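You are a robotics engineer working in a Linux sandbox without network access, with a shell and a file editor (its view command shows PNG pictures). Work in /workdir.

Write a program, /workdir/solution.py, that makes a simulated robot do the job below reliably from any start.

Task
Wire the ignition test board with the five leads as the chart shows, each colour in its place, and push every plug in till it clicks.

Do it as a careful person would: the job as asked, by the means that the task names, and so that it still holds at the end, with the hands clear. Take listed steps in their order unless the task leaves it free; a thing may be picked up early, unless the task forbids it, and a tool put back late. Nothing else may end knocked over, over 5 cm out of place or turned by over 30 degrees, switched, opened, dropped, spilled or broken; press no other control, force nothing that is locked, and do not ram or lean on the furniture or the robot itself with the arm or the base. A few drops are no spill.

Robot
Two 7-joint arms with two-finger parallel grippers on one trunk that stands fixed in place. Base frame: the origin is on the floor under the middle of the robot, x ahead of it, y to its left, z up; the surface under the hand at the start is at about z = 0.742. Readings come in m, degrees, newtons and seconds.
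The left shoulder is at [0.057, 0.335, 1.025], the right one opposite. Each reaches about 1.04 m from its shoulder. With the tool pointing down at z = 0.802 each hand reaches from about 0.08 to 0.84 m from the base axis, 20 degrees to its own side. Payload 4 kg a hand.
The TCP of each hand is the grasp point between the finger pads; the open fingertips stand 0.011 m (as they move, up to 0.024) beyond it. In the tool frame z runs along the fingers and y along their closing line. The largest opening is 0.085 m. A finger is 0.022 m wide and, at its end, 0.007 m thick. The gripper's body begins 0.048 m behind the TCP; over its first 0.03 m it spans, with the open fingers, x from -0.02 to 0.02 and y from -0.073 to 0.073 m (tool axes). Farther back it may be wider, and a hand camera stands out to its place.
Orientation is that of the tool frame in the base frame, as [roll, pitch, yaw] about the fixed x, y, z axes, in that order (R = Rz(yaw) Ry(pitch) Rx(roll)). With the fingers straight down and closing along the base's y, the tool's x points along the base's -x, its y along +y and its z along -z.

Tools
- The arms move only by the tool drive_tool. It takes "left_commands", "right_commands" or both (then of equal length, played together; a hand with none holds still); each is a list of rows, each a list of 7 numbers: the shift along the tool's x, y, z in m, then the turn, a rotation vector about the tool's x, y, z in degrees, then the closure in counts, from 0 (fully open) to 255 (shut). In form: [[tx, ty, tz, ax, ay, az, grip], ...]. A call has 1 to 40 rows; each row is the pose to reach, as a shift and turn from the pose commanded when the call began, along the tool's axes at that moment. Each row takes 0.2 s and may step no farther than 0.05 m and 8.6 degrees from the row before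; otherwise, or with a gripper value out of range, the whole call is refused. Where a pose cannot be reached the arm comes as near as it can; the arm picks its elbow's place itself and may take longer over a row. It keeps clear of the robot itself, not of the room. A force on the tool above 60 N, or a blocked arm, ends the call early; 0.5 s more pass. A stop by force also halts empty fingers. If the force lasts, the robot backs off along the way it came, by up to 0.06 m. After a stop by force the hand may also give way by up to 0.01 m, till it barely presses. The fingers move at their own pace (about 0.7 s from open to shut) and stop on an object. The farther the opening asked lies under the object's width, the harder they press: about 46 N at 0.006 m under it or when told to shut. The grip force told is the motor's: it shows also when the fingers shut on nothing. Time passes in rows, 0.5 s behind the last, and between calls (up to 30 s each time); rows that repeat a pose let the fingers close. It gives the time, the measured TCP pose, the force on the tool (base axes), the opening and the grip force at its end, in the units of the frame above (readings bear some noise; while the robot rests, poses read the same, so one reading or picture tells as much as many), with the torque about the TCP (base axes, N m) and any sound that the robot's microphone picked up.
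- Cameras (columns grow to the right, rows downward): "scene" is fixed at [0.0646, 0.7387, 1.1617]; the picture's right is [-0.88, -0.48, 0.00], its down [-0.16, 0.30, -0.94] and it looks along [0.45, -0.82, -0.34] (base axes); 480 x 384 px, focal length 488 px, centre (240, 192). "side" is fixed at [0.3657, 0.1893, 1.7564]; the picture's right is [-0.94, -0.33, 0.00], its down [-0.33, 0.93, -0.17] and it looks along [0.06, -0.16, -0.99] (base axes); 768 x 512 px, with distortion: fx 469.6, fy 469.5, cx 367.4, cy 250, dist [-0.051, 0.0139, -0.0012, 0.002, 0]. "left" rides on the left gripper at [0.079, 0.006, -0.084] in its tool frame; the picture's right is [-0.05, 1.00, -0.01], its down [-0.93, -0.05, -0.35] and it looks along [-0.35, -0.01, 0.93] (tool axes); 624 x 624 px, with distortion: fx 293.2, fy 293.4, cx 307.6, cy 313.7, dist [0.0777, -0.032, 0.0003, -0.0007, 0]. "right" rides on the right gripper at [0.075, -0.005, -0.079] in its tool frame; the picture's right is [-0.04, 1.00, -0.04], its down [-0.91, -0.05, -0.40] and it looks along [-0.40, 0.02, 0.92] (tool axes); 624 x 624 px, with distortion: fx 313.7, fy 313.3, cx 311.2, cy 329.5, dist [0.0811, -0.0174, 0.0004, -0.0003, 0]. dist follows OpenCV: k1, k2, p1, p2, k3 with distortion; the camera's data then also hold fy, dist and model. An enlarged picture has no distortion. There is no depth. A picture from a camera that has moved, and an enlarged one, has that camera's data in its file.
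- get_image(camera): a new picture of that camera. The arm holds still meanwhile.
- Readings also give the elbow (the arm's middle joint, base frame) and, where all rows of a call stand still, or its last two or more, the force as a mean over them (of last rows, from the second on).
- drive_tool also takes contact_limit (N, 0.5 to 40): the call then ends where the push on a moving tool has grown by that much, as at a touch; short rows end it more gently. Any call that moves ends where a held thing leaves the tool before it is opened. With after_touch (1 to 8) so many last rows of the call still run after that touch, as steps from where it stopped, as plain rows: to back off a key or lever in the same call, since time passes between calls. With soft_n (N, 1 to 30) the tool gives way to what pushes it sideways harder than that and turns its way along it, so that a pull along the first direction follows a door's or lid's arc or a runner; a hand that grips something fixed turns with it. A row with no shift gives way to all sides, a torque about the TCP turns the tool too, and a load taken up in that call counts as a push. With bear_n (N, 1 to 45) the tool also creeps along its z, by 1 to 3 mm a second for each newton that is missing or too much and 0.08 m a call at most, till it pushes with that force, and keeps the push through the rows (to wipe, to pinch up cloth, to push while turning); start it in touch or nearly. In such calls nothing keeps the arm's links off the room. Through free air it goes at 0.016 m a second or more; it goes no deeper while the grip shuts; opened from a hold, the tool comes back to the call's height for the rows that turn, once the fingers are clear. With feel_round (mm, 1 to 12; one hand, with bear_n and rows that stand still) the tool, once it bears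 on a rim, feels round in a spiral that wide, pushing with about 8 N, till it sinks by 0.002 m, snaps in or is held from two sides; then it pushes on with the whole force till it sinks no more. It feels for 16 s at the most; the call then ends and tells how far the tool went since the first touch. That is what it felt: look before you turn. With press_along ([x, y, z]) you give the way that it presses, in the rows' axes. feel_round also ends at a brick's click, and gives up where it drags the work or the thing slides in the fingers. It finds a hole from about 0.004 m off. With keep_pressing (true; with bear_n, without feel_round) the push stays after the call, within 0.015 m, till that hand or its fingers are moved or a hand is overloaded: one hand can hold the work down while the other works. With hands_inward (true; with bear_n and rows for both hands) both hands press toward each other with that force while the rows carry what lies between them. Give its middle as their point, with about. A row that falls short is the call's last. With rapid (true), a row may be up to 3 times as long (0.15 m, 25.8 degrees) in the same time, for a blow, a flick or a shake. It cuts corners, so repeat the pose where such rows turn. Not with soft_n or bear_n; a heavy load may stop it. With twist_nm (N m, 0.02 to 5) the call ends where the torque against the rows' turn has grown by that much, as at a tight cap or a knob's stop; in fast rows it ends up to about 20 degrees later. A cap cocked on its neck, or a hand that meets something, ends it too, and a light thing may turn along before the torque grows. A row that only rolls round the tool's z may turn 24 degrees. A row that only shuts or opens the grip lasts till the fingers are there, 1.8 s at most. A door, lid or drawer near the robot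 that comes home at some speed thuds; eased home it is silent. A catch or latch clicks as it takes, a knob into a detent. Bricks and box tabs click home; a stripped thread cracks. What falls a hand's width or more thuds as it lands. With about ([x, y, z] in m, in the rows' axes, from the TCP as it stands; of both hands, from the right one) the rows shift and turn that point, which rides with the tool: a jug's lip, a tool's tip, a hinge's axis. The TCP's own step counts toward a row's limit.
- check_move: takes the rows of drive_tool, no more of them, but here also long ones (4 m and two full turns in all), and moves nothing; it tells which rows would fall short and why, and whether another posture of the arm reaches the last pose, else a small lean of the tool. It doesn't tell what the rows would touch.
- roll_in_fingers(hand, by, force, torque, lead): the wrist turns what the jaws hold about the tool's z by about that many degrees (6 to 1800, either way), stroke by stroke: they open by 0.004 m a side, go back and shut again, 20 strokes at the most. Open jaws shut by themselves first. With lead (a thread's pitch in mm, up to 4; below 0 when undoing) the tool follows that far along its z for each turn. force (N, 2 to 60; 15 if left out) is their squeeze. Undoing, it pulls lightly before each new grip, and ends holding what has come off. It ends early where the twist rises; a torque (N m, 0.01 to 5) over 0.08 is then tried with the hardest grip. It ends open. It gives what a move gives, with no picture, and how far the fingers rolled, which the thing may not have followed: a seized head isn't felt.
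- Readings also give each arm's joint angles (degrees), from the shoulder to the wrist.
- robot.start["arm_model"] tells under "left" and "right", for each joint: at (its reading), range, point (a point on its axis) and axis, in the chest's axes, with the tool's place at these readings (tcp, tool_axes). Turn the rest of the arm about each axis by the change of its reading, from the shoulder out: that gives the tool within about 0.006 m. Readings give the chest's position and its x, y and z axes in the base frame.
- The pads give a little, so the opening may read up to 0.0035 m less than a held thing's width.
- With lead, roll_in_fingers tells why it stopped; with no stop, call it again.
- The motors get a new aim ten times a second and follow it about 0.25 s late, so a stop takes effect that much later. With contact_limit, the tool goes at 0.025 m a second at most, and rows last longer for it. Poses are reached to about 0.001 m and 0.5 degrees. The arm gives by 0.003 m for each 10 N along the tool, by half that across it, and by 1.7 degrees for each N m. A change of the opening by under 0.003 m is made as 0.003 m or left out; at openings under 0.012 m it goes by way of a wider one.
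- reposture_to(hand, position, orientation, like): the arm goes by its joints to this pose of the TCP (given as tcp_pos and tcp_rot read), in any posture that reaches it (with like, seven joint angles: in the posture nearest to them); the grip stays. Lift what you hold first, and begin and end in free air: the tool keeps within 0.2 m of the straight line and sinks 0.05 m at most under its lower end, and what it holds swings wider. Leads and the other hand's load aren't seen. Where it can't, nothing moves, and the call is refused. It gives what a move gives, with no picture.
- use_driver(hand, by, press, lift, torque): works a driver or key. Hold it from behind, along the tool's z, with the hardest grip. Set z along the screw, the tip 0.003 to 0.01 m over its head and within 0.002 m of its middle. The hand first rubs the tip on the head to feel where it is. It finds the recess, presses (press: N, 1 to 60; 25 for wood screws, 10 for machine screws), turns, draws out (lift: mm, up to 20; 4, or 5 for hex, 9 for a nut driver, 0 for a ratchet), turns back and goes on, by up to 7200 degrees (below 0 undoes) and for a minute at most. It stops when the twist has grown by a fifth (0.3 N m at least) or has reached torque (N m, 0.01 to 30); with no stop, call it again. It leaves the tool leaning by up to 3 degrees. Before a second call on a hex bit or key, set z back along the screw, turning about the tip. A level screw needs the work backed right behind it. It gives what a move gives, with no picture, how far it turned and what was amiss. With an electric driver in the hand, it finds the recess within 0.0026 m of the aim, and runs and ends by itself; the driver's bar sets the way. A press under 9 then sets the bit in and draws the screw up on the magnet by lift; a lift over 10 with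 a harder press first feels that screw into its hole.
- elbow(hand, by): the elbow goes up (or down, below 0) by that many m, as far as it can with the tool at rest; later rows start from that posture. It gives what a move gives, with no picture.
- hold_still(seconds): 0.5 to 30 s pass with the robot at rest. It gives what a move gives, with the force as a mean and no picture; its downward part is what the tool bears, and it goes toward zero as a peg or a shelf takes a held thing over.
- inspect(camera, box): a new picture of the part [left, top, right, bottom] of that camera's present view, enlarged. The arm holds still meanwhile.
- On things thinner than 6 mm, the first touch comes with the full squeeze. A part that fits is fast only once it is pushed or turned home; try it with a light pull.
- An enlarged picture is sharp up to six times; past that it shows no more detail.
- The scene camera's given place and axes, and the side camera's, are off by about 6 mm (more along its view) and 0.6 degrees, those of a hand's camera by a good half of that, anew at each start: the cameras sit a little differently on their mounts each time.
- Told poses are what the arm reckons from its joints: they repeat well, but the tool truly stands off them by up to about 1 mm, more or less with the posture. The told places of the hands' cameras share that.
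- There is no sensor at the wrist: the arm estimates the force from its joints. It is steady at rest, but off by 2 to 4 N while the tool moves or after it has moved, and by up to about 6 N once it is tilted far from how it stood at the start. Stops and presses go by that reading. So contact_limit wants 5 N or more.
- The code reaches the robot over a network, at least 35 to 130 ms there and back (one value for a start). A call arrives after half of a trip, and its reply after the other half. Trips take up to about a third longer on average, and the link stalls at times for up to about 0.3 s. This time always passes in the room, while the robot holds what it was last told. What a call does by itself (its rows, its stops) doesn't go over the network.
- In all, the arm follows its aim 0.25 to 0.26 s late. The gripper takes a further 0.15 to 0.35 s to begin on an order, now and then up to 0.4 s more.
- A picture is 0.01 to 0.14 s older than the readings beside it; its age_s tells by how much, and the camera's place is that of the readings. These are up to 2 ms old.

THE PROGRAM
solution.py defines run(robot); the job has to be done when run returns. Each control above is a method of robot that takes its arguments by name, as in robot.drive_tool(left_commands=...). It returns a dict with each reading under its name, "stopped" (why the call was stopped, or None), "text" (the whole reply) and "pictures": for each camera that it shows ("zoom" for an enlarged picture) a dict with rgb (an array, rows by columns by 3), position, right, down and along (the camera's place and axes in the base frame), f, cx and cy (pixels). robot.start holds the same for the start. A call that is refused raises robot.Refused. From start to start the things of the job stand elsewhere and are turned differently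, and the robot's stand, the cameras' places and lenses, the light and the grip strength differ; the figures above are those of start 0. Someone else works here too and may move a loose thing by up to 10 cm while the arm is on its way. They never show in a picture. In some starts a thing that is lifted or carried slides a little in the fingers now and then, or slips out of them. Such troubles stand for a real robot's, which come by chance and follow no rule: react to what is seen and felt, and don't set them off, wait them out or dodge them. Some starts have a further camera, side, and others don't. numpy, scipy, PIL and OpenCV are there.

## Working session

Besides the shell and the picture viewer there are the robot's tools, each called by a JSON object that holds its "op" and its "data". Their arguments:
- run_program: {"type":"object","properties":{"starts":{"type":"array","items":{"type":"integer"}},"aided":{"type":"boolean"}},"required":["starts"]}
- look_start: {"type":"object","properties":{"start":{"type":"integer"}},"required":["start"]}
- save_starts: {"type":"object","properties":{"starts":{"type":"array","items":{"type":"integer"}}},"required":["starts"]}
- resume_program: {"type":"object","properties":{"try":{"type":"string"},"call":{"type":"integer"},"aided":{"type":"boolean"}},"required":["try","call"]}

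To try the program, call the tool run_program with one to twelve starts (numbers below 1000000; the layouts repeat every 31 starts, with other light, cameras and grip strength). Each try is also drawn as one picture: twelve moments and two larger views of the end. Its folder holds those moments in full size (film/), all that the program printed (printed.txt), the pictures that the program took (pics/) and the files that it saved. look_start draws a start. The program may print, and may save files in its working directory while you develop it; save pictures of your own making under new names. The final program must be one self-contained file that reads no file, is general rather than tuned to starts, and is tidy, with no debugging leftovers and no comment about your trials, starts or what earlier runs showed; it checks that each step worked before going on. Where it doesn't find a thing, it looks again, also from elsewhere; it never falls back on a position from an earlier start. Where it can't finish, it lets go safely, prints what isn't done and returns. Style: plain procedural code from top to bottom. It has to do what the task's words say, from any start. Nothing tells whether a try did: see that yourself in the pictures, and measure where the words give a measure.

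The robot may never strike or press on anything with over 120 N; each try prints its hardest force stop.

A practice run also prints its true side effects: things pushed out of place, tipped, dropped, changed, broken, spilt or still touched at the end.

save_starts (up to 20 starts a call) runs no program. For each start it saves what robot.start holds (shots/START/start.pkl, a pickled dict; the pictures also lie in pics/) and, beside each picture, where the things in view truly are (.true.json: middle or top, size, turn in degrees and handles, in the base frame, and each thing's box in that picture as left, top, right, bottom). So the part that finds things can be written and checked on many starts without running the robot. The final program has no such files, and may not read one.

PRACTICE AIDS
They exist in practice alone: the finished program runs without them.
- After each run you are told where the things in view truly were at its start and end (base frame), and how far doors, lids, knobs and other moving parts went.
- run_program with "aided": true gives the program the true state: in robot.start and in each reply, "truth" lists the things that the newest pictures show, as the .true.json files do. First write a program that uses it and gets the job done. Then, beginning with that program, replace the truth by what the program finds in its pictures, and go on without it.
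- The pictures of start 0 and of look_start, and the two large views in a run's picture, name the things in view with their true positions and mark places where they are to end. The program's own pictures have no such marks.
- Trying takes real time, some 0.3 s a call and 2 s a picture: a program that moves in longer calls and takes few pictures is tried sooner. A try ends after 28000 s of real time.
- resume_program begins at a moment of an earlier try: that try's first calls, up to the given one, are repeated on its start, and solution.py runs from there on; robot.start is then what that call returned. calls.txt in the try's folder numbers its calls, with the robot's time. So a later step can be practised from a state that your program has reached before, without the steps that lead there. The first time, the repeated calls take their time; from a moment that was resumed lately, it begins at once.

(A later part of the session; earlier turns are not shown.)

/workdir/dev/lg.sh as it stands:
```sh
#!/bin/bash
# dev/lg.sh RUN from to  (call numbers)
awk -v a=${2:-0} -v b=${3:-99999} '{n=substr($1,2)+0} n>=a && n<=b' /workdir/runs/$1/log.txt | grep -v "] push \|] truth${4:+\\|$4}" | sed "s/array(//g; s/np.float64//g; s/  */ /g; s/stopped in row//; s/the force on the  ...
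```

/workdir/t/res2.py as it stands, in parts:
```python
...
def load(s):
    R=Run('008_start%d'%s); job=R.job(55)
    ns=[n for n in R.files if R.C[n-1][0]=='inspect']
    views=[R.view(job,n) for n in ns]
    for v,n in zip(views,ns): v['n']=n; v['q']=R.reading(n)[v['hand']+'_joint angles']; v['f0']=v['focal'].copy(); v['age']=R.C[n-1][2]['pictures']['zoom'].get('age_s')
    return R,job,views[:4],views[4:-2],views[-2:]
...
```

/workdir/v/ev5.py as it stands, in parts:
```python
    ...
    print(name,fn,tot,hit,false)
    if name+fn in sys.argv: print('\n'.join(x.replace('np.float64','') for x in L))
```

{"op": "run_program", "data": {"starts": [21,18], "aided": true}}

```text
start 21: the program ran to its end; ended at 2478 s after 1516 calls; force stops 0; side effects: none; picture: runs/055_start21/film.png
truly, at the start (base frame, m): red lead middle [0.362, 0.011, 0.735]; red plug middle [0.469, -0.046, 0.737], turned -137.0 degrees; red plug middle [0.435, -0.062, 0.737], turned -110.0 degrees; orange lead middle [0.334, -0.254, 0.734]; orange plug middle [0.443, -0.273, 0.737], turned -114.0 degrees; orange plug middle [0.439, -0.234, 0.737], turned -83.0 degrees; green lead middle [0.276, 0.192, 0.733]; green plug middle [0.384, 0.198, 0.737], turned -85.0 degrees; green plug middle [0.392, 0.17, 0.737], turned -87.0 degrees; blue lead middle [0.358, -0.17, 0.733]; blue plug middle [0.45, -0.185, 0.737], turned -121.0 degrees; blue plug middle [0.474, -0.226, 0.737], turned -117.0 degrees; yellow lead middle [0.397, 0.05, 0.733]; yellow plug middle [0.478, 0.13, 0.737], turned -69.0 degrees; yellow plug middle [0.529, 0.028, 0.737], turned -91.0 degrees; ignition test board middle [0.605, -0.108, 0.806], turned -95.0 degrees
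truly, at the end (base frame, m): red lead middle [0.347, -0.219, 0.744]; red plug middle [0.469, -0.228, 0.759], turned -119.0 degrees; red plug middle [0.426, -0.306, 0.759], turned -119.0 degrees; orange lead middle [0.395, -0.154, 0.749]; orange plug middle [0.487, -0.195, 0.759], turned 59.0 degrees; orange plug middle [0.512, -0.15, 0.759], turned -119.0 degrees; green lead middle [0.399, -0.138, 0.745]; green plug middle [0.53, -0.117, 0.759], turned -119.0 degrees; green plug middle [0.444, -0.273, 0.759], turned -117.0 degrees; blue lead middle [0.502, 0.036, 0.745]; blue plug middle [0.567, -0.051, 0.759], turned -119.0 degrees; blue plug middle [0.617, 0.04, 0.759], turned -119.0 degrees; yellow lead middle [0.521, 0.092, 0.742]; yellow plug middle [0.648, 0.098, 0.759], turned -119.0 degrees; yellow plug middle [0.585, -0.018, 0.759], turned -119.0 degrees; dowel sleeve middle [0.415, 0.423, 0.749], turned -47.0 degrees
10 of 10 plugs are home.

start 18: the program ran to its end; ended at 1272 s after 732 calls; force stops 0; side effects: none; picture: runs/055_start18/film.png
truly, at the start (base frame, m): red lead middle [0.507, -0.05, 0.737]; red plug middle [0.599, 0.038, 0.74], turned -52.0 degrees; red plug middle [0.615, -0.042, 0.74], turned -58.0 degrees; orange lead middle [0.5, -0.269, 0.737]; orange plug middle [0.602, -0.197, 0.74], turned -66.0 degrees; orange plug middle [0.611, -0.322, 0.74], turned -123.0 degrees; green lead middle [0.597, 0.242, 0.738]; green plug middle [0.696, 0.296, 0.74], turned -66.0 degrees; green plug middle [0.663, 0.322, 0.74], turned -17.0 degrees; blue lead middle [0.552, -0.125, 0.737]; blue plug middle [0.645, -0.036, 0.74], turned -37.0 degrees; blue plug middle [0.664, -0.163, 0.74], turned -87.0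 degrees; yellow lead middle [0.422, 0.083, 0.737]; yellow plug middle [0.534, 0.063, 0.74], turned -120.0 degrees; yellow plug middle [0.527, 0.047, 0.74], turned -97.0 degrees; long head nut middle [0.521, 0.414, 0.758], turned -82.0 degrees
truly, at the end (base frame, m): red lead middle [0.62, -0.256, 0.746]; red plug middle [0.719, -0.189, 0.763], turned -78.0 degrees; red plug middle [0.737, -0.277, 0.763], turned -77.0 degrees; orange lead middle [0.601, -0.148, 0.746]; orange plug middle [0.711, -0.152, 0.763], turned -78.0 degrees; orange plug middle [0.699, -0.101, 0.763], turned -77.0 degrees; green lead middle [0.654, -0.166, 0.763]; green plug middle [0.73, -0.24, 0.763], turned 8.0 degrees; green plug middle [0.691, -0.065, 0.763], turned -77.0 degrees; blue lead middle [0.561, 0.053, 0.76]; blue plug middle [0.674, 0.01, 0.763], turned -78.0 degrees; blue plug middle [0.65, 0.111, 0.763], turned 94.0 degrees; yellow lead middle [0.551, 0.087, 0.757]; yellow plug middle [0.666, 0.047, 0.763], turned -106.0 degrees; yellow plug middle [0.637, 0.176, 0.763], turned -77.0 degrees; head washer middle [0.463, 0.406, 0.753], turned -82.0 degrees
10 of 10 plugs are home.
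```

```bash
cd /workdir && grep -a "touched\|holding\|gives way\|eased\|entered\|heard\|stop\|press_in\|LIMIT\|work\|WEAK" runs/055_start21/log.txt | sed "s/array(//g; s/np.float64//g; s/  */ /g; s/stopped in row//; s/the force on the tool changed by as much.*/limit/; s/'//g; s/\(\.[0-9][0-9][0-9]\)[0-9]*/\1/g; s/\([1-9][0-9]*\.[0-9]\)[0-9]*/\1/g" | cut -c1-120 | head -190
```

```text
[50] stop  17 (left hand): limit
[56] stop  16 (right hand): limit
[96] entered 0.004 [0.000 0.000] [-8.1 2. 4.1]
[104] gives way 0 17.0 0
[108] stop  13 (right hand): limit
[108] touched True [-0.704 -0.385 -0.183]
[109] holding 25 [ 4.7 -2.4 18.6 ]
[114] holding 45 [ 9.3 -7.5 40.5 ]
[122] eased 0.019 [-2.8 1.8 1.4 ]
[123] stop  4 (left hand): limit
[164] stop  13 (right hand): limit
[164] touched True [-0.378 0.657 -0.751]
[165] holding 45 [ 0.811 -4.0 21.6 ]
[175] eased 0.018 [-2.7 -0.142 -3. ]
[218] stop  13 (right hand): limit
[218] touched True [-0.841 0.995 -0.751]
[219] holding 45 [ 4.0 -4.3 21.1 ]
[229] eased 0.019 [-1.5 1.1 1. ]
[269] stop  13 (right hand): limit
[269] touched True [-0.782 -0.237 -0.651]
[270] holding 45 [ 2.5 -7.4 22.3 ]
[278] heard snap
[279] eased 0.017 [-2.5 1.2 -2.7 ]
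[320] stop  8 (left hand): limit
[320] entered 0.003 [0.000 0.001 ] [-1.8 0.9 2.2]
[330] gives way 2 17.2 0
[334] stop  13 (right hand): limit
[334] touched True [-1.4 1.4 -0.025]
[335] holding 25 [-0.097 -7.7 21.9 ]
[340] holding 45 [ 4.7 -11.0 44.4 ]
[344] heard snap
[345] eased 0.011 [-1.6 2.1 0. ]
[416] entered 0.005 [ 0.000 -0.000] [-6.8 2.9 2.5]
[422] heard snap
[423] eased 0.014 [-4.8 0.862 0.4 ]
[465] entered 0.004 [ 0. -0.001] [-5.8 1.9 -0.3]
[471] gives way 9 9.8 0
[475] stop  13 (left hand): limit
[475] touched True [-0.813 0.561 -0.741]
[476] holding 25 [ 6.0 0.584 18.4 ]
[481] holding 45 [11.9 1.5 36.6 ]
[486] heard snap
[487] eased 0.013 [-4.1 -2.7 -1. ]
[573] entered 0.003 [-0.000 -0.000] [-6.8 1.8 1.9]
[576] stop  13 (left hand): limit
[576] touched True [-0.781 -0.358 -0.566]
[577] holding 25 [ 5.3 -0.537 18.5 ]
[584] holding 45 [12.8 1.9 38.1 ]
[588] heard snap
[589] eased 0.014 [-5.2 0.885 -1.1 ]
[636] entered 0.003 [0.000 0.000] [-6.6 2.5 2.8]
[639] stop  13 (left hand): limit
[639] touched True [ 0.645 0.130 -0.240]
[640] holding 25 [ 5.7 3.2 18.1 ]
[647] holding 45 [12.3 4.5 36.7 ]
[652] heard snap
[653] eased 0.015 [-2.2 -0.124 -1.7 ]
[700] entered 0.003 [-0.000 -0.000] [-6.5 0.1 1.1]
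[703] stop  13 (left hand): limit
[703] touched True [-0.746 -0.213 -0.378]
[704] holding 25 [ 6.8 0.100 20. ]
[712] holding 45 [15.5 0.432 37.4 ]
[716] heard snap
[717] eased 0.014 [-8.4 -1.6 0. ]
[761] entered 0.004 [-0. -0.000] [-7.1 3.7 2.8]
[764] stop  13 (right hand): limit
[764] touched True [-3.5 1.7 -0.051]
[765] holding 25 [-0.122 -7.4 23.3 ]
[771] holding 45 [ 5.8 -11.2 43.7 ]
[777] eased 0.018 [-3.1 1.7 -2.5 ]
[778] stop  3 (left hand): limit
[826] stop  13 (right hand): limit
[826] touched True [-0.655 -0.571 -0.551]
[827] holding 45 [ 2.0 -8.2 24.8 ]
[837] eased 0.019 [-4.2 0.933 -1.3 ]
[884] stop  13 (right hand): limit
[884] touched True [ 0.018 -0.347 -0.951]
[885] holding 45 [ 3.3 -9.1 25.1 ]
[894] eased 0.019 [-3.4 1.3 -1.5 ]
[942] stop  13 (right hand): limit
[942] touched True [ 0.730 -0.135 -0.751]
[943] holding 45 [ 3.4 -10.0 25.1 ]
[949] heard snap
[950] eased 0.015 [-3.1 -0.474 1. ]
[1362] entered 0.003 [-0. 0.000] [-7.5 2.4 2.5]
[1365] stop  12 (left hand): limit
[1365] touched True [ 1.2 0.538 -0.068]
[1366] holding 25 [ 8.8 2.4 19.6 ]
[1373] holding 45 [17.3 0.530 36.5 ]
[1376] heard snap
[1377] eased 0.012 [-6.1 -0.853 -2.1 ]
[1451] entered 0.003 [-0.000 0.000] [-7.1 2.6 3. ]
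[1454] stop  13 (left hand): limit
[1454] touched True [ 0.132 0.169 -0.414]
[1455] holding 25 [10.2 -0.369 19.5 ]
[1462] holding 45 [17.1 -0.343 36.7 ]
[1471] heard snap
[1472] eased 0.017 [-13.3 -1.7 -2.8 ]
```

```bash
cd /workdir && awk '{n=substr($1,2)+0} n>=96 && n<=280' runs/055_start21/log.txt | grep -a "push\|holding\|touched\|eased\|seat \|board" | sed "s/array(//g; s/np.float64//g; s/  */ /g; s/'//g; s/\(\.[0-9][0-9][0-9]\)[0-9]*/\1/g; s/\([1-9][0-9]*\.[0-9]\)[0-9]*/\1/g" | cut -c1-130; python3 - <<'E'
import pickle,numpy as np
np.set_printoptions(precision=4,suppress=True,linewidth=200)
s,C=pickle.load(open('runs/055_start21/calls.pkl','rb'))
for a,b in ((107,123),(163,176)):
  for i in range(a,b):
    n,kw,r=C[i-1][:3]
    if n=='drive_tool':
        print(i,[k[0] for k in kw if 'commands' in k],kw.get('bear_n'),r['time'],'L',r['left_tcp_pos'],r['left_contact_force'],'R',r['right_tcp_pos'],r['right_tcp_rot'],r['right_contact_force'])
print(C[164][2]['text'][:900])
E
```

```text
[96] push 4.0 [-8.2 1.2 4.1]
[97] push 4.9 [-9.9 2.2 4.9]
[98] push 6.6 [-12. 2.5 5.9]
[99] push 7.9 [-14.6 2.1 4.9]
[100] push 9.7 [-15.4 2.3 5.3]
[101] push 12.2 [-15.6 3.3 5.1]
[102] push 14.8 [-16.4 3.9 6.4]
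[103] push 17.3 [-16.3 3.6 6.5]
[104] push 20.0 [-17.1 4.5 5.8]
[108] touched True [-0.704 -0.385 -0.183]
[109] holding 25 [ 4.7 -2.4 18.6 ]
[109] push 8.2 [ 0.2 -0.6 0.7]
[110] push 8.3 [-6.2 0.4 2.3]
[111] push 8.3 [-9.6 1.6 4.3]
[112] push 8.3 [-15.1 2.1 5.8]
[113] push 9.0 [-18.3 2.4 7.4]
[114] holding 45 [ 9.3 -7.5 40.5 ]
[115] push 9.0 [-22.3 3.6 8.1]
[116] push 9.5 [-24.5 3. 8. ]
[117] push 10.5 [-27.7 4.1 7.9]
[118] push 12.0 [-30.1 4.4 9.4]
[119] push 14.6 [-30.6 4.6 9.5]
[120] push 16.3 [-33.1 3.9 12.3]
[121] push 18.5 [-32.7 5.9 10.8]
[122] eased 0.019 [-2.8 1.8 1.4 ]
[144] board [ 0.542 -0.122 0.731 -11.4 0.939] err 0.235 22
[149] seat 0 [-5.4 -1.3 0.104] [-9.4 1.1 4.1] 0.964
[164] touched True [-0.378 0.657 -0.751]
[165] holding 45 [ 0.811 -4.0 21.6 ]
[165] push 8.6 [ 0.5 -1.9 -0.3]
[166] push 8.6 [-5.3 -0. 1.1]
[167] push 8.6 [-9.7 -0.2 2.6]
[168] push 8.6 [-14.6 0.9 4.4]
[169] push 8.6 [-20. 0.9 5. ]
[170] push 9.5 [-23.3 2.7 4.8]
[171] push 11.2 [-24.6 3. 5.1]
[172] push 13.5 [-25.4 2.4 5.9]
[173] push 15.6 [-25.5 3.1 5.3]
[174] push 18.0 [-27.3 3. 6.4]
[175] eased 0.018 [-2.7 -0.142 -3. ]
[195] board [ 0.540 -0.121 0.731 -14.0 0.939] err 0.329 22
[200] seat 0 [-4.2 -1.4 0.126] [-12.0 1.4 5.2] 0.964
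[218] touched True [-0.841 0.995 -0.751]
[219] holding 45 [ 4.0 -4.3 21.1 ]
[219] push 9.7 [0.8 0.3 0. ]
[220] push 9.7 [-5.1 0.8 1.5]
[221] push 9.8 [-8.9 1.3 2.7]
[222] push 9.7 [-14.7 2.2 4.4]
[223] push 9.8 [-18.6 3. 6.2]
[224] push 9.8 [-24.2 2.9 8.2]
[225] push 11.1 [-26.8 3.5 7.3]
[226] push 13.4 [-26.9 4.9 7.1]
[227] push 16.2 [-27.6 3.7 7.6]
[228] push 18.3 [-29.1 5.4 7.6]
[229] eased 0.019 [-1.5 1.1 1. ]
[249] board [ 0.537 -0.120 0.731 -16.7 0.939] err 0.259 22
[254] seat 0 [-4.4 -1.1 0.132] [-15.1 1.3 4.6] 0.929
[269] touched True [-0.782 -0.237 -0.651]
[270] holding 45 [ 2.5 -7.4 22.3 ]
[270] push 9.6 [ 1. -0.2 -0.4]
[271] push 9.6 [-4.1 0.9 0.5]
[272] push 9.6 [-8.5 1.3 2.2]
[273] push 9.6 [-14.2 1.5 4. ]
[274] push 9.7 [-19.7 1.8 4.5]
[275] push 10.1 [-24. 2.2 4.8]
[276] push 12.0 [-25.5 2.9 6.3]
[277] push 13.5 [-26.8 2.5 5.5]
[278] push 17.5 [-25.1 2.3 3.5]
[279] eased 0.017 [-2.5 1.2 -2.7 ]
107 ['r'] None 186.6 L [0.558, 0.121, 0.7797] [-4.7, 3.6, 1.7] R [0.5898, 0.0223, 0.8493] [-180.0, 38.0, -100.2] [-0.8, -0.8, 0.4]
108 ['r'] None 189.9 L [0.558, 0.1211, 0.7798] [-1.8, 0.3, 0.6] R [0.5901, 0.0216, 0.819] [179.9, 37.9, -100.2] [-0.8, -0.9, -0.6]
109 ['r'] 25 191.0 L [0.558, 0.1211, 0.7798] [-0.8, 0.0, 0.4] R [0.5897, 0.0216, 0.8189] [-178.9, 38.9, -99.8] [4.5, -2.9, 18.6]
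110 ['l'] None 192.0 L [0.5581, 0.1208, 0.7799] [-7.0, 1.6, 2.0] R [0.5894, 0.0216, 0.8187] [-178.3, 39.1, -99.4] [4.9, -4.4, 23.8]
111 ['l'] None 192.9 L [0.558, 0.1208, 0.7797] [-10.3, 3.1, 4.0] R [0.5894, 0.0216, 0.8187] [-178.2, 39.1, -99.4] [4.7, -4.4, 23.9]
112 ['l'] None 193.8 L [0.5581, 0.1208, 0.7798] [-15.7, 4.1, 5.5] R [0.5894, 0.0216, 0.8187] [-178.2, 39.1, -99.4] [5.0, -4.3, 23.6]
113 ['l'] None 194.8 L [0.5588, 0.1208, 0.7798] [-18.9, 4.7, 7.1] R [0.5897, 0.0216, 0.8187] [-178.2, 39.1, -99.6] [5.3, -4.2, 23.6]
114 ['r'] 45 195.9 L [0.5588, 0.1208, 0.7798] [-18.3, 4.4, 6.1] R [0.5893, 0.0213, 0.8187] [-177.2, 39.8, -99.0] [8.6, -8.4, 40.5]
115 ['l'] None 196.8 L [0.5588, 0.1207, 0.7798] [-22.8, 6.2, 7.8] R [0.5892, 0.0212, 0.8186] [-176.9, 40.0, -98.8] [10.3, -7.2, 42.8]
116 ['l'] None 199.0 L [0.5593, 0.1208, 0.7799] [-25.0, 5.8, 7.7] R [0.5892, 0.0212, 0.8186] [-176.8, 40.0, -98.9] [10.2, -7.2, 42.8]
117 ['l'] None 201.1 L [0.5602, 0.1205, 0.7798] [-28.1, 7.2, 7.6] R [0.5895, 0.0211, 0.8186] [-176.8, 40.0, -99.0] [10.6, -7.0, 42.5]
118 ['l'] None 203.3 L [0.5618, 0.1206, 0.78] [-30.5, 7.7, 9.1] R [0.59, 0.0209, 0.8188] [-176.7, 40.1, -99.3] [11.0, -6.8, 42.3]
119 ['l'] None 205.4 L [0.5643, 0.1205, 0.7801] [-30.9, 8.0, 9.2] R [0.591, 0.0205, 0.8188] [-176.6, 40.1, -99.3] [12.2, -6.8, 41.7]
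120 ['l'] None 207.6 L [0.5659, 0.1203, 0.7801] [-33.5, 7.5, 12.0] R [0.5919, 0.0204, 0.8189] [-176.5, 40.1, -99.4] [13.4, -6.6, 41.4]
121 ['l'] None 209.7 L [0.5681, 0.1202, 0.7801] [-32.9, 9.5, 10.5] R [0.5926, 0.0199, 0.8188] [-176.4, 40.1, -99.4] [14.6, -6.6, 41.2]
122 ['l', 'r'] None 210.8 L [0.5685, 0.1204, 0.7797] [-3.6, 2.7, 1.1] R [0.5935, 0.0211, 0.866] [-179.7, 37.9, -99.9] [-3.0, -1.0, -1.6]
163 ['r'] None 266.0 L [0.5599, 0.1231, 0.7745] [0.9, 2.4, 1.1] R [0.5896, 0.0237, 0.8498] [179.9, 38.2, -106.4] [-2.8, -0.5, -1.4]
164 ['r'] None 269.2 L [0.5599, 0.1231, 0.7745] [0.7, 0.8, 1.0] R [0.5894, 0.0235, 0.8188] [180.0, 38.0, -106.4] [-3.7, -0.8, -0.1]
165 ['r'] 45 270.4 L [0.5599, 0.1232, 0.7745] [1.2, 0.1, 0.9] R [0.589, 0.0234, 0.8188] [-178.9, 39.0, -106.1] [0.0, -4.1, 21.6]
166 ['l'] None 271.4 L [0.5598, 0.123, 0.7745] [-4.1, 3.1, 2.3] R [0.5886, 0.0228, 0.8188] [-177.8, 39.9, -105.6] [3.8, -8.6, 40.3]
167 ['l'] None 272.4 L [0.5599, 0.1231, 0.7745] [-8.5, 3.8, 3.8] R [0.5886, 0.0228, 0.8188] [-177.8, 39.9, -105.6] [4.0, -8.3, 40.1]
168 ['l'] None 273.3 L [0.5598, 0.123, 0.7743] [-13.0, 5.9, 5.6] R [0.5885, 0.0228, 0.8188] [-177.8, 39.9, -105.6] [4.1, -8.3, 39.9]
169 ['l'] None 274.2 L [0.5599, 0.1231, 0.7745] [-18.3, 6.9, 6.2] R [0.5885, 0.0228, 0.8188] [-177.8, 39.9, -105.7] [4.2, -8.2, 39.8]
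170 ['l'] None 276.4 L [0.5607, 0.123, 0.7745] [-21.2, 9.4, 6.0] R [0.5888, 0.0227, 0.8188] [-177.8, 39.9, -105.9] [4.5, -8.1, 39.6]
171 ['l'] None 278.5 L [0.5623, 0.1227, 0.7742] [-22.4, 9.9, 6.3] R [0.5897, 0.0228, 0.8187] [-177.8, 39.9, -106.1] [4.9, -8.1, 39.4]
172 ['l'] None 280.7 L [0.5646, 0.1222, 0.7742] [-23.3, 9.5, 7.1] R [0.5903, 0.0225, 0.8187] [-177.6, 39.9, -106.1] [5.8, -7.9, 39.1]
173 ['l'] None 282.8 L [0.5666, 0.122, 0.7742] [-23.3, 10.2, 6.5] R [0.5914, 0.0221, 0.8186] [-177.5, 40.0, -106.1] [7.0, -7.8, 38.8]
174 ['l'] None 284.9 L [0.5689, 0.1214, 0.7743] [-25.1, 10.5, 7.6] R [0.592, 0.0216, 0.8186] [-177.4, 40.0, -106.1] [8.4, -7.9, 38.3]
175 ['l', 'r'] None 286.1 L [0.5694, 0.1215, 0.774] [-1.6, 2.5, -1.8] R [0.5956, 0.0213, 0.8693] [-180.0, 38.0, -106.5] [-1.8, -0.6, -0.8]
time: 270.4
left_tcp_pos: [0.5599, 0.1232, 0.7745]
left_tcp_rot: [179.5, 24.0, 168.7]
left_contact_force: [1.2, 0.1, 0.9]
left_mean force: [0.98, 0.28, 0.98]
left_torque: [0.01, 0.13, 0.18]
left_width: 0.0112
left_grasp_force: 34.8
left_joint angles: [-1.8, 51.1, -42.6, 110.9, -87.5, -36.1, -94.0]
left_elbow: [0.3841, 0.347, 1.2918]
right_tcp_pos: [0.589, 0.0234, 0.8188]
right_tcp_rot: [-178.9, 39.0, -106.1]
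right_contact_force: [0.0, -4.1, 21.6]
right_mean force: [-1.53, -3.13, 13.68]
right_still pressing with: 45
right_torque: [0.06, -0.54, -0.12]
right_width: 0.0
right_grasp_force: 28.2
right_joint angles: [-16.7, 76.1, -76.0, 94.2, -101.4, -36.5, -1.7]
right_elbow: [0.4471, -0.457, 1.132]
right joints allow a turn about the tool's z of: [230.0, -180.0]
chest position: [-0.0004, -0.0002, 1.0247]
chest axes: [[1.0, 0.0, 0.0003], [0.0, 1.0, 0.0001], [-0.0003, -0.0001, 1.0]]
```

```bash
cd /workdir && dev/lg.sh 055_start21 950 1362 | head -90
```

```text
[950] eased 0.015 [-3.1 -0.474 1. ]
[960] scene o1.4 o1.5 o1.0 o0.85 o0.84 o1.1 b0.95 r1.1 r0.82 r0.81 r0.63 o0.89 o0.77 o0.71
[960] TAKE orange [-0.038 -0.15 0.010] 1.3 7 right
[969] close [([ 0.431, -0.234, 0.736, 3.9, -2.6, -2.2]), 1.3, 0.88), ([ 0.426, -0.259, 0.735, -20.2, -2.9, -2.8]), 1.2, 0.65)]
[969] grip 7 {cost: 49.9, blocked: 66.5, shift: 0.002, opening: 0.019, depth: 0.000, tilt: 6.3, yaw: 3.9}
[969] grip None {cost: 49.9, blocked: 66.5, shift: 0.002, opening: 0.019, depth: 0.000, tilt: 6.3, yaw: 3.9}
[969] setback blocked
[977] stands [4, 6, 7] 3
[977] scene o1.4 o1.4 r0.79 o0.85 o0.73 b0.99 o1.2 o0.83 r1.1 r0.91 o0.81 r0.55 o0.77 r0.76 o0.71
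[977] TAKE orange [-0.028 -0.172 0.010] -28.6 7 right
[986] close [([ 0.431, -0.234, 0.737, 3.9, -3.1, -2.8 ]), 1.3, 0.91), ([ 0.426, -0.258, 0.737, -18.2, 1.3, -3.8]), 1.2, 0.69)]
[986] grip 7 {cost: 93.9, blocked: 126.8, shift: -0.002, opening: 0.019, depth: -0.000, tilt: 25.3, yaw: -18.2}
[986] grip None {cost: 93.9, blocked: 126.8, shift: -0.002, opening: 0.019, depth: -0.000, tilt: 25.3, yaw: -18.2}
[986] setback blocked
[994] stands [4, 6, 7] 3
[994] scene o1.7 o1.5 o1.4 o1.2 r1.3 o1.1 o1.0 o1.1 r1.0 r0.97 o0.97 b0.94 r0.74 r0.92 o1.1 o0.91 o1.0 r0.80 o1.1 o0.88 r0.86 r1.0 o0.93 b0.80 r0.48 g0.74
[994] TAKE orange [-0.03 -0.174 0.010] -28.6 7 right
[1003] close [([ 0.431, -0.234 , 0.737, 3.8, -3.0, -1.9]), 1.3, 0.9), ([ 0.426, -0.258, 0.736, -18.7, -0.192, -2.6]), 1.2, 0.76)]
[1003] grip 7 {cost: 107.0, blocked: 147.1, shift: -0.002, opening: 0.019, depth: -0.000, tilt: 5.8, yaw: -18.7}
[1003] grip None {cost: 107.0, blocked: 147.1, shift: -0.002, opening: 0.019, depth: -0.000, tilt: 5.8, yaw: -18.7}
[1003] setback blocked
[1017] cord grip {cost: (5.8), blocked: (0.0), tip: [ 0.256, -0.231, 0.731]), opening: 0.017, ahead: (0.174), turn: 0, hand: right}
[1027] down [-2.9 0.761 -1. ] [-1.3 -0.4 0.5]
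[1028] cord width 0.002
[1030] layout -0.100 -0.088 -0.318
[1032] lay [-0.128 -0.3 0. ] -88.6
[1047] stands [4, 6, 7] 3
[1047] scene o1.7 o1.7 b0.99 o0.90 o1.1 r0.75
[1047] TAKE orange [-0.178 -0.276 0.005] -43.6 7 right
[1056] close [([ 0.249, -0.275, 0.736, -39.8, -0.019, -1.9]), 1.3, 0.88)]
[1056] grip 7 {cost: 0.196, blocked: 0.0, shift: 0.0, opening: 0.023, depth: 0.002, tilt: 8.9, yaw: -39.8}
[1057] right hand would fall short: row 3 (row 3: joint 4 at its end (1 is at the shoulder); short by 0.071 m and 0.0 degrees; no clear posture reaches the last pose from
[1060] right hand would fall short: row 3 (row 3: joint 4, 5 at its end (1 is at the shoulder); short by 0.073 m and 0.0 degrees; no clear posture reaches the last pose f
[1060] travel failed right [ 0.239 -0.267 0.807]
[1060] setback missed
[1068] stands [4, 6, 7] 3
[1068] scene o1.7 o1.7 o0.85 b0.96 r1.1 o1.1 r0.94
[1068] TAKE orange [-0.178 -0.274 0.005] -43.6 7 right
[1077] close [([ 0.249, -0.275, 0.737 , -39.8, -0.116, 81.1]), 1.3, 0.88)]
[1077] grip 7 {cost: 0.037, blocked: 0.0, shift: 0.0, opening: 0.024, depth: 0.002, tilt: 8.8, yaw: -39.8}
[1078] right hand would fall short: row 3 (row 3: joint 4 at its end (1 is at the shoulder); short by 0.072 m and 0.0 degrees; no clear posture reaches the last pose from
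[1081] right hand would fall short: row 3 (row 3: joint 4, 5 at its end (1 is at the shoulder); short by 0.073 m and 0.0 degrees; no clear posture reaches the last pose f
[1081] travel failed right [ 0.239 -0.267 0.807]
[1081] setback missed
[1089] stands [4, 6, 7] 3
[1089] scene o1.7 o1.7 o0.88 r0.98 r1.1 b0.78 r0.77
[1089] TAKE orange [-0.138 -0.208 0.005] -6.1 7 right
[1098] close [([ 0.317, -0.235, 0.740, -4.5, -1.8, 37.0]), 0.97, 0.83)]
[1098] grip 7 {cost: 21.9, blocked: 25.2, shift: 0.0, opening: 0.026, depth: 0.000, tilt: 22.1, yaw: -4.5}
[1098] grip None {cost: 21.9, blocked: 25.2, shift: 0.0, opening: 0.026, depth: 0.000, tilt: 22.1, yaw: -4.5}
[1098] setback blocked
[1106] stands [4, 6, 7] 3
[1106] scene o1.7 o1.7 o0.88 b0.89 r0.83 r0.65 r1.2 r0.91 r1.1 r0.87 o1.1 b0.80 r0.59 r0.98
[1106] TAKE orange [-0.178 -0.274 0.005] -43.6 7 right
[1115] close [([ 0.249, -0.275, 0.737 , -39.5, -0.518, -0.909]), 1.3, 0.88)]
[1115] grip 7 {cost: -0.018, blocked: 0.0, shift: 0.0, opening: 0.023, depth: 0.002, tilt: 8.4, yaw: -39.5}
[1115] grip None {cost: -0.018, blocked: 0.0, shift: 0.0, opening: 0.023, depth: 0.002, tilt: 8.4, yaw: -39.5}
[1115] setback missed
[1115] cord grip {cost: (2.0), blocked: (0.0), tip: [ 0.228, -0.257, 0.731]), opening: 0.017, ahead: (0.027), turn: 0, hand: right}
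[1116] right hand would fall short: row 3 (row 3: joint 4 at its end (1 is at the shoulder); short by 0.055 m and 0.0 degrees; no clear posture reaches the last pose from
[1119] right hand would fall short: row 3 (row 3: joint 4 at its end (1 is at the shoulder); short by 0.055 m and 0.0 degrees; no clear posture reaches the last pose from
[1119] travel failed right [ 0.228 -0.257 0.805]
[1127] stands [4, 6, 7] 3
[1127] scene o1.7 o1.7 b0.93 o0.85 r0.83 o1.1 r0.74
[1127] TAKE orange [-0.178 -0.274 0.005] -43.6 7 right
[1136] close [([ 0.249, -0.275, 0.736, -39.3, -0.330, -1.3]), 1.3, 0.92)]
[1136] grip 7 {cost: 0.215, blocked: 0.0, shift: 0.0, opening: 0.023, depth: 0.002, tilt: 8.6, yaw: -39.3}
[1137] right hand would fall short: row 3 (row 3: joint 4 at its end (1 is at the shoulder); short by 0.073 m and 0.0 degrees; no clear posture reaches the last pose from
[1140] right hand would fall short: row 3 (row 3: joint 4, 5 at its end (1 is at the shoulder); short by 0.073 m and 0.0 degrees; no clear posture reaches the last pose f
[1140] travel failed right [ 0.239 -0.267 0.807]
[1140] setback missed
[1148] stands [4, 6, 7] 3
[1148] scene o1.7 o1.7 o0.79 b0.97 r1.1 r0.74
[1148] TAKE orange [-0.138 -0.208 0.005] -6.1 7 right
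[1157] close [([ 0.317, -0.235, 0.739, -3.9 , -2.8, -44.4]), 1.0, 0.93)]
[1157] grip 7 {cost: 25.2, blocked: 35.2, shift: 0.002, opening: 0.022, depth: 0.003, tilt: 6.1, yaw: -3.9}
[1157] grip None {cost: 25.2, blocked: 35.2, shift: 0.002, opening: 0.022, depth: 0.003, tilt: 6.1, yaw: -3.9}
[1157] setback blocked
[1164] cord grip {cost: (3.5), blocked: (0.0), tip: [ 0.239, -0.203, 0.731]), opening: 0.017, ahead: (0.086), turn: 0, hand: right}
[1174] down [-0.891 2.3 -1.2 ] [ 0. -0.2 0. ]
[1175] cord width 0.002
[1177] layout -0.100 -0.090 -0.319
[1179] lay [-0.122 -0.264 0. ] -28.6
[1195] stands [4, 6, 7] 3
[1195] scene o1.7 o1.7 r0.83 o0.82 o0.96 b0.99 o0.95 o0.92 r0.59 o0.77 b0.71
[1195] TAKE orange [-0.106 -0.284 0.005] -6.1 7 right
[1204] close [([ 0.309, -0.319, 0.737, -5.0, 0.178, -7.8]), 1.3, 0.95)]
[1204] grip 7 {cost: -0.061, blocked: 0.0, shift: 0.0, opening: 0.024, depth: 0.003, tilt: 9.1, yaw: -5.0}
[1205] right hand would fall short: row 3 (row 3: joint 4 at its end (1 is at the shoulder); short by 0.053 m and 0.0 degrees; no clear posture reaches the last pose from
[1208] right hand would fall short: row 3 (row 3: joint 4 at its end (1 is at the shoulder); short by 0.051 m and 0.0 degrees; no clear posture reaches the last pose from
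```

```bash
cd /workdir && grep -v '#DEV$' src/50_grip.py | sed -n 1,175p
```

```text
# ---------------------------------------------------------------- gripping

def hand_at(pose, opening=0.026):
    """Points on the outside of a hand in this pose."""
    boxes = [((-0.011, 0.011), opening / 2 + 0.015, (-0.02, 0.024)),
             ((-0.018, 0.018), opening / 2 + 0.035, (-0.04, -0.02)), ((-0.020, 0.020), 0.068, (-0.09, -0.05)),
             ((-0.039, 0.039), 0.04, (-0.25, -0.10)), ((-0.056, -0.03), 0.018, (-0.125, -0.083)),
             ((0.06, 0.105), 0.028, (-0.12, -0.075)), ((0.04, 0.088), 0.048, (-0.17, -0.143))]
    grid = np.mgrid[0:1:3j, -1:1:5j, 0:1:4j].reshape(3, -1).T
    points = [grid * [xs[1] - xs[0], half, zs[1] - zs[0]] + [xs[0], 0, zs[0]] for xs, half, zs in boxes]
    return pose[0] + np.vstack(points) @ pose[1].T


def board_clearance(job, points, boxes=BOARD_BOXES):
    points, boxes = to_board(job["board"], points)[:, None], boxes * job["board"][4]
    return np.maximum(boxes[:, 0] - points, points - boxes[:, 1]).max(2).min()


def can_turn_to(job, hand, point, yaw):
    inward = -SIDES[hand] * yaw_of(point - job["shoulder"][hand])
    return -172 < SIDES[hand] * yaw < 140 - 0.7 * inward


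def clash(beads, tip, axes, opening, margin):
    """How much lead lies in the way of fingers that come down to tip and close."""
    x, y, z = ((beads[:, :3] - tip) @ axes).T
    radius = beads[:, 3]
    outer = opening / 2 + np.where(z - radius < -0.006, 2 * PAD_THICK, PAD_THICK)
    depth = np.min([PAD_HALF + margin - np.abs(x), outer + margin - np.abs(y), 0.0003 - z], axis=0) + radius
    beside = np.abs(y) > opening / 2 + PAD_THICK
    return (np.clip(depth / 0.0015, 0, 1) * np.where(beside & (radius < 0.003), 0.05, 1)).sum()


def beads_around(job, plug, beads):
    """The beads near a plug that are neither it nor the beginning of its cord."""
    size = job["board"][4]
    along, left, up = in_plug(plug["pose"] * [1, 1, 1, 1, 1, 0], beads[:, :3]).T
    behind = np.maximum(-along - (BODY_HALF + TAIL_LENGTH) * size, 0)
    own = ((beads[:, 4] == plug["colour"]) & (along < BODY_HALF * size + 0.003) & (behind < 0.015)
           & (np.abs(left) < BODY_RADIUS * size + 0.0008) & (np.abs(up) < 0.025))
    return beads[~own & (np.hypot(along, left) < 0.06)]


def insertion_pose(job, socket, tilt):
    """About where the hand is when it has pushed a plug home."""
    axes = tool_axes(job["board"][3], tilt)
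    return socket_points(job["board"])[socket] - 0.012 * heading(job["board"][3]) - FINGERTIP * axes[:, 2], axes


def can_push(job, hand, socket, tilt):
    """Whether this hand reaches a socket and leaves the other hand room to hold the board."""
    return (SOCKETS[socket] * SIDES[hand] > -0.125
            and stretch(job, hand, insertion_pose(job, socket, tilt)) < WRIST_REACH - 0.022)


def push_effort(job, hand, socket):
    return 3 * stretch(job, hand, insertion_pose(job, socket, 9)) - 4 * SOCKETS[socket] * SIDES[hand]


def pusher_for(job, socket):
    return min(SIDES, key=lambda hand: (not can_push(job, hand, socket, 24), push_effort(job, hand, socket)))


def plan_grip(job, hand, plug, beads, socket=None, margin=0.0012):
    """The best grip on a plug's body, fit for that socket if one is given."""
    table, size = job["board"][2], job["board"][4]
    middle, (yaw, pitch, roll) = plug["pose"][:3], plug["pose"][3:]
    if not can_turn_to(job, hand, middle, yaw):
        return None
    beads = beads_around(job, plug, beads)
    width = 2 * size * (BODY_ROUND + (BODY_RADIUS - BODY_ROUND) * np.abs(heading(roll)).sum())
    best = None
    for lean, lean_cost in ((9, 0), (6, 0.4), (16, 0.6), (24, 1.5)):
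        tilt = float(np.clip(lean + pitch, -20, 35))
        axes = tool_axes(yaw, tilt)
        if socket is not None and not (5 < tilt - pitch < 30 and can_push(job, hand, socket, tilt - pitch)):
            continue
        corner = PAD_HALF * abs(np.sin(np.radians(tilt)))
        for back, back_cost in ((0.003, 0), (0.007, 0.6), (0.011, 1.6)):
            centre = middle + (BODY_HALF * size - PAD_HALF - back) * heading(yaw, pitch)
            pose = centre - (FINGERTIP - 0.004) * axes[:, 2], axes
            if stretch(job, hand, pose) > WRIST_REACH - 0.012 or board_clearance(job, hand_at(pose)) < 0.002:
                continue
            deepest = min(centre[2] - table - corner - 0.0008, 0.006)
            for depth in {deepest, min(deepest, 0.003), min(deepest, centre[2] - table - corner - 0.0042 * size)}:
                if depth < -0.0003:
                    continue
                for gap, shift in ((0.006, 0), (0.004, 0), (0.002, 0), (0.004, 0.0022), (0.004, -0.0022)):
                    tip = centre - depth * UP + shift * axes[:, 1]
                    blocked = clash(beads, tip, axes, width + 2 * gap, margin)
                    cost = (lean_cost + back_cost + 0.7 * blocked + 150 * (0.006 - gap + abs(shift))
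                            + 500 * max(0.0028 - depth, 0) - 20 * depth - 30 * abs(shift))
                    if best is None or cost < best["cost"]:
                        best = {"cost": cost, "blocked": blocked, "tip": tip, "axes": axes, "shift": shift,
                                "opening": width + 2 * gap, "depth": depth, "tilt": tilt, "yaw": yaw}
    return best


def plan_cord_grip(job, hand, plug, from_far_end):
    """The best grip on a plug's cord, close to the plug (or to the cord's far end)."""
    table, beads = job["board"][2], job["scene"]["beads"]
    cord, run = trace_cord(beads, plug)
    if from_far_end:
        cord, run = cord[::-1], 0.04 + run[-1] - run[::-1]
    best = None
    for ahead in run[(run > 0.027) & (run < min(0.19, run[-1] - 0.008))]:
        piece = cord[np.abs(run - ahead) < 0.012]
        middle = piece.mean(0)
        others = beads[np.linalg.norm(beads[:, :2] - middle[:2], axis=1) < 0.04]
        apart = cKDTree(cord[np.abs(run - ahead) < 0.025, :2]).query(others[:, :2])[0]
        others = others[(others[:, 4] != plug["colour"]) | (apart > 0.0045)]
        effort = (25 * ahead + 4 * np.linalg.norm(middle - job["shoulder"][hand])
                  + 8 * setbacks(job, dict(plug, pose=middle), "cord"))
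        for turn, height in itertools.product((0, 180), {-0.0004, max(piece[:, 2].min() - table - 0.007, -0.0004)}):
            yaw = wrap(yaw_of(piece[0] - piece[-1]) + turn)
            axes = tool_axes(yaw, 0)
            low = np.r_[middle[:2], table + height]
            pose = low + FINGERTIP * UP, axes
            if (not can_turn_to(job, hand, low, yaw) or stretch(job, hand, pose) > WRIST_REACH - 0.012
                    or board_clearance(job, hand_at(pose)) < 0.004):
                continue
            for opening, shift in ((0.017, 0), (0.013, 0), (0.013, 0.003), (0.013, -0.003)):
                tip = low + shift * axes[:, 1]
                blocked = clash(others, tip, axes, opening, 0.001) + 9 * (shift != 0 and ahead < 0.037)
                cost = effort + 0.7 * blocked + turn / 180 + 80 * (0.017 - opening + abs(shift) + height)
                if best is None or cost < best["cost"]:
                    best = {"cost": cost, "blocked": blocked, "tip": tip, "axes": axes, "opening": opening,
                            "ahead": ahead, "turn": turn, "hand": hand}
    return best


def feel_table(job, hand):
    """Touch a free spot of the table, to know the height of the fingertips."""
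    spot = free_spot(job, from_board(job["board"], [-0.13, 0.12 * SIDES[hand], 0]), [hand])
    axes = tool_axes(job["board"][3], 0)
    job["grip"][hand] = closure(0.014)
    rest(job, OTHER[hand])
    if not travel(job, hand, (spot + (FINGERTIP + 0.008) * UP, axes)):
        return
    if not drive(job, hand, [(spot + (FINGERTIP - 0.006) * UP, axes)], 0.0007, contact_limit=5):
        offset = pose_of(job, hand)[0][2] - spot[2] - FINGERTIP
        if abs(offset) < 0.003:
            job["tip_offset"][hand] = offset
    move(job, hand, [(spot + (FINGERTIP + 0.05) * UP, axes)])


def rate_spots(job, wish, hands, ignored):
    """Points of the table before the board, and how crowded, far from the wished one or out of reach each is."""
    grid = table_grid(job["board"], (-0.28, -0.34), (-0.04, 0.40), 0.002)
    seen = np.array([labels_at(view, grid + 0.002 * UP) for view in job["scene"]["views"]])
    seen[seen == ignored] = TABLE
    bare = cv2.morphologyEx((seen == TABLE).any(0).astype(np.uint8), cv2.MORPH_CLOSE, disc(3)) > (seen >= 0).any(0)
    room = ndimage.distance_transform_edt(np.pad(bare, 1))[21:-21, 21:-21].ravel() * 0.002
    spots = grid[20:-20, 20:-20].reshape(-1, 3)
    cost = np.linalg.norm(spots - wish, axis=1) - np.interp(room, [0, 0.025, 0.04], [0, 0.25, 0.32])
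    for hand in hands:
        cost += 20 * np.maximum(np.linalg.norm((spots - job["shoulder"][hand])[:, :2], axis=1) - 0.68, 0)
    return spots, cost


def free_spot(job, wish, hands, other_end=None, ignored=TABLE):
    """A roomy point of the table, near the wished one and in reach of the hands and the lead."""
    spots, cost = rate_spots(job, wish, hands, ignored)
    if other_end is not None:
        cost += 10 * np.maximum(np.linalg.norm(spots - other_end, axis=1) - 0.25, 0)
    return spots[cost.argmin()]


def hover(job, hand, grip):
    """Bring the open fingers over a grip."""
    job["grip"][hand] = closure(grip["opening"])
    return travel(job, hand, (grip["tip"] - (FINGERTIP + 0.05) * grip["axes"][:, 2], grip["axes"]))
```

```bash
cd /workdir && grep -v '#DEV$' src/50_grip.py | sed -n '272,520p'
```

```text
    held = {"colour": plug["colour"], "middle": middle, "axes": axes.T @ frame(grip["yaw"], plug["pose"][4]),
            "twist": 1 if roll > 0 else -1}
    held["pin"] = middle + (BODY_HALF + PIN_LENGTH) * job["board"][4] * held["axes"][:, 0]

    # A pin that lies under a cord is first drawn straight back.
    along, left, up = in_plug(plug["pose"] * [1, 1, 1, 1, 1, 0], job["scene"]["beads"][:, :3]).T
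    covered = ((along > 0.016) & (along < 0.032) & (np.abs(left) < 0.005) & (up > 0)).sum() > 2
    point = job["aim"][hand][0]
    if covered:
        point = point - 0.022 * heading(grip["yaw"])
        drive(job, hand, [(point, grip["axes"])], 0.003, contact_limit=8)
    drive(job, hand, [(point - 0.025 * grip["axes"][:, 2], grip["axes"])], 0.005, contact_limit=10)
    return held


def carry(job, hand, goal, other_end, slack=0.28, lowest=0.07):
    """Take a lead's end to a pose, high enough for its cord to clear the others. False if it pulls."""
    board = job["board"]
    begin, begin_axes = job["aim"][hand]
    for top in (min(0.03 + 1.3 * np.linalg.norm((goal[0] - begin)[:2]), 0.22), 0):
        way = []
        for part in np.linspace(0, 1, 6):
            local = to_board(board, begin + part * (goal[0] - begin))
            local[0] = min(local[0], -0.10)
            apart = 0.2 if other_end is None else np.linalg.norm((from_board(board, local) - other_end)[:2])
            local[2] = FINGERTIP + max(min(np.sqrt(max(slack ** 2 - apart ** 2, 0)), top), lowest)
            way.append(within_reach(job, hand, (from_board(board, local), axes_between(begin_axes, goal[1], part))))
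        if can_follow(job, hand, way + [goal]):
            break
    return move(job, hand, way + [goal], 0.02, contact_limit=8)


def hanging_pose(job, hand, foot, height, trail):
    """The pose from which a lead, trailing the fingers so far, hangs down on a point of the table."""
    yaw = np.clip(yaw_of(foot - job["shoulder"][hand]), -50, 50)
    return unfolded(job, hand, foot + trail * heading(yaw) + height * UP, tool_axes(yaw, 45))


def lift_out(job, hand, height, trail):
    """Draw the held lead up, out from under the others, till it hangs free. False if it catches."""
    point, axes = job["aim"][hand]
    into, left, _ = to_board(job["board"], point)
    top = hanging_pose(job, hand, from_board(job["board"], [np.clip(into, -0.15, -0.09), left, 0]), height, trail)
    low = point + 0.1 * UP
    way = [within_reach(job, hand, (low + part * (top[0] - low), axes_between(axes, top[1], part)))
           for part in np.linspace(0, 1, 5)]
    return move(job, hand, way, 0.02, contact_limit=9)


def lay_out(job, hand, colour, goal, socket, ahead=0.0, turn=0):
    """Lift a loose lead clear and come down to a pose so that its far plug ends ready for a socket.

    That plug lands first, on a free spot; the cord is then drawn away from the board and laid in a bow.
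    """
    board = job["board"]
    length, trail = HANGING_LENGTH * board[4] - ahead, -0.06 if turn else 0.045
    if not lift_out(job, hand, length + 0.055, trail):
        return False
    end = to_board(board, goal[0] + FINGERTIP * goal[1][:, 2])
    wish = from_board(board, [-0.10, SOCKETS[socket] * board[4], 0])
    spots, cost = rate_spots(job, wish, {hand, pusher_for(job, socket)}, colour)
    into, left, _ = to_board(board, spots).T
    apart = np.abs(left - end[1])
    cost += 20 * (np.abs(into - np.clip(into, -0.17, -0.085)) + np.abs(apart - np.clip(apart, 0.08, 0.24)))
    into, left = into[cost.argmin()], left[cost.argmin()]
    top = hanging_pose(job, hand, from_board(board, [into + 0.03, left, 0]), length + 0.055, trail)
    depth = max((length - into - abs(left - end[1])) / 2, 0.12)
    corners = np.array([to_board(board, top[0] + FINGERTIP * top[1][:, 2])[:2],
                        [-depth, left], [-depth, end[1]], end[:2]])
    run = np.r_[0, np.cumsum(np.linalg.norm(np.diff(corners, axis=0), axis=1))]
    way = []
    for corner, part in zip(corners, run / run[-1]):
        axes = axes_between(top[1], goal[1], min(1.5 * part, 1))
        tip = from_board(board, [*corner, length + part * (end[2] - length)])
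        way.append(unfolded(job, hand, tip, axes))
    return move(job, hand, [top] * 4 + way + [goal], 0.02, contact_limit=9)


def lay_down(job, hand, wish, hands, other_end, ahead=0.0, turn=0, tilt=0.0):
    """Lay a plug on a free spot, pointing to the board, and let go. It is held ahead of the fingers so far."""
    board = job["board"]
    spot = free_spot(job, wish, hands, other_end)

    def awkwardness(yaw):
        fingers = spot - ahead * heading(yaw)
        apart = 0 if other_end is None else np.linalg.norm(fingers - other_end)
        return (abs(yaw - board[3]) / 60 + 60 * max(-0.24 - to_board(board, fingers)[0], 0)
                + 60 * max(apart + ahead - 0.31, 0) + 9 * (not can_turn_to(job, hand, fingers, wrap(yaw + turn))))

    yaw = min(board[3] + np.arange(-75, 76, 15), key=awkwardness)
    axes = tool_axes(wrap(yaw + turn), tilt)
    above = within_reach(job, hand, (spot - 0.4 * ahead * heading(yaw) + (FINGERTIP + 0.04 + ahead) * UP, axes))
    down = spot - ahead * heading(yaw) + (FINGERTIP + 0.006) * UP
    if not carry(job, hand, above, other_end, 0.28 - ahead, 0.04 + ahead):
        point, axes = job["aim"][hand]
        into, left, _ = to_board(board, point)
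        down = from_board(board, [np.clip(into, -0.28, -0.09), left, FINGERTIP + 0.008])
    drive(job, hand, [within_reach(job, hand, (down, axes))], 0.008, contact_limit=7)
    let_go(job, hand)


def spread_out(job, hand, colour, socket, ahead=0.0, turn=0, tilt=0.0):
    """Lay a whole lead anew, on top of the others, and let go."""
    wish = from_board(job["board"], [-0.12, SOCKETS[socket] + 0.15 * SIDES[hand], 0])
    spot = free_spot(job, wish, [hand], None, colour) - min(ahead, 0.06) * heading(job["board"][3])
    axes = tool_axes(job["board"][3], tilt)
    if lay_out(job, hand, colour, (spot + (FINGERTIP + 0.04) * UP, axes), socket, ahead, turn):
        drive(job, hand, [(spot + (FINGERTIP + 0.006) * UP, axes)], 0.008, contact_limit=7)
        let_go(job, hand)
    else:
        lay_down(job, hand, job["aim"][hand][0], [hand], None, ahead, turn, tilt)


def choose_cord_grip(job, plug, from_far_end):
    """A grip on a plug's cord that is still the best once its place has been seen from near."""
    seen_at = [] if from_far_end else [plug["pose"][:3] - 0.015 * heading(plug["pose"][3])]
    while True:
        grips = [plan_cord_grip(job, hand, plug, from_far_end) for hand in SIDES]
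        grip = min(filter(None, grips), default=None, key=lambda grip: grip["cost"])
        if grip is None or len(seen_at) > 3 or any(np.linalg.norm(grip["tip"] - at) < 0.045 for at in seen_at):
            return grip
        close_look(job, grip["hand"], grip["tip"])
        seen_at.append(grip["tip"])


def draw_clear(job, plug, socket, other_end, from_far_end=False):
    """Lift a lead by its cord, near a plug, and lay it so that a plug can be gripped."""
    grip = choose_cord_grip(job, plug, from_far_end)
    if grip is None:
        return
    hand = grip["hand"]
    note_setback(job, dict(plug, pose=grip["tip"]), "cord")
    rest(job, OTHER[hand])
    if not hover(job, hand, grip):
        return
    width = close_on(job, hand, grip)
    if width is None or width > 0.0145:
        let_go(job, hand, grip["opening"])
    elif other_end is None:
        spread_out(job, hand, plug["colour"], socket, grip["ahead"], grip["turn"])
    else:
        lay_down(job, hand, grip["tip"], {hand, pusher_for(job, socket)}, other_end, grip["ahead"], grip["turn"])
```

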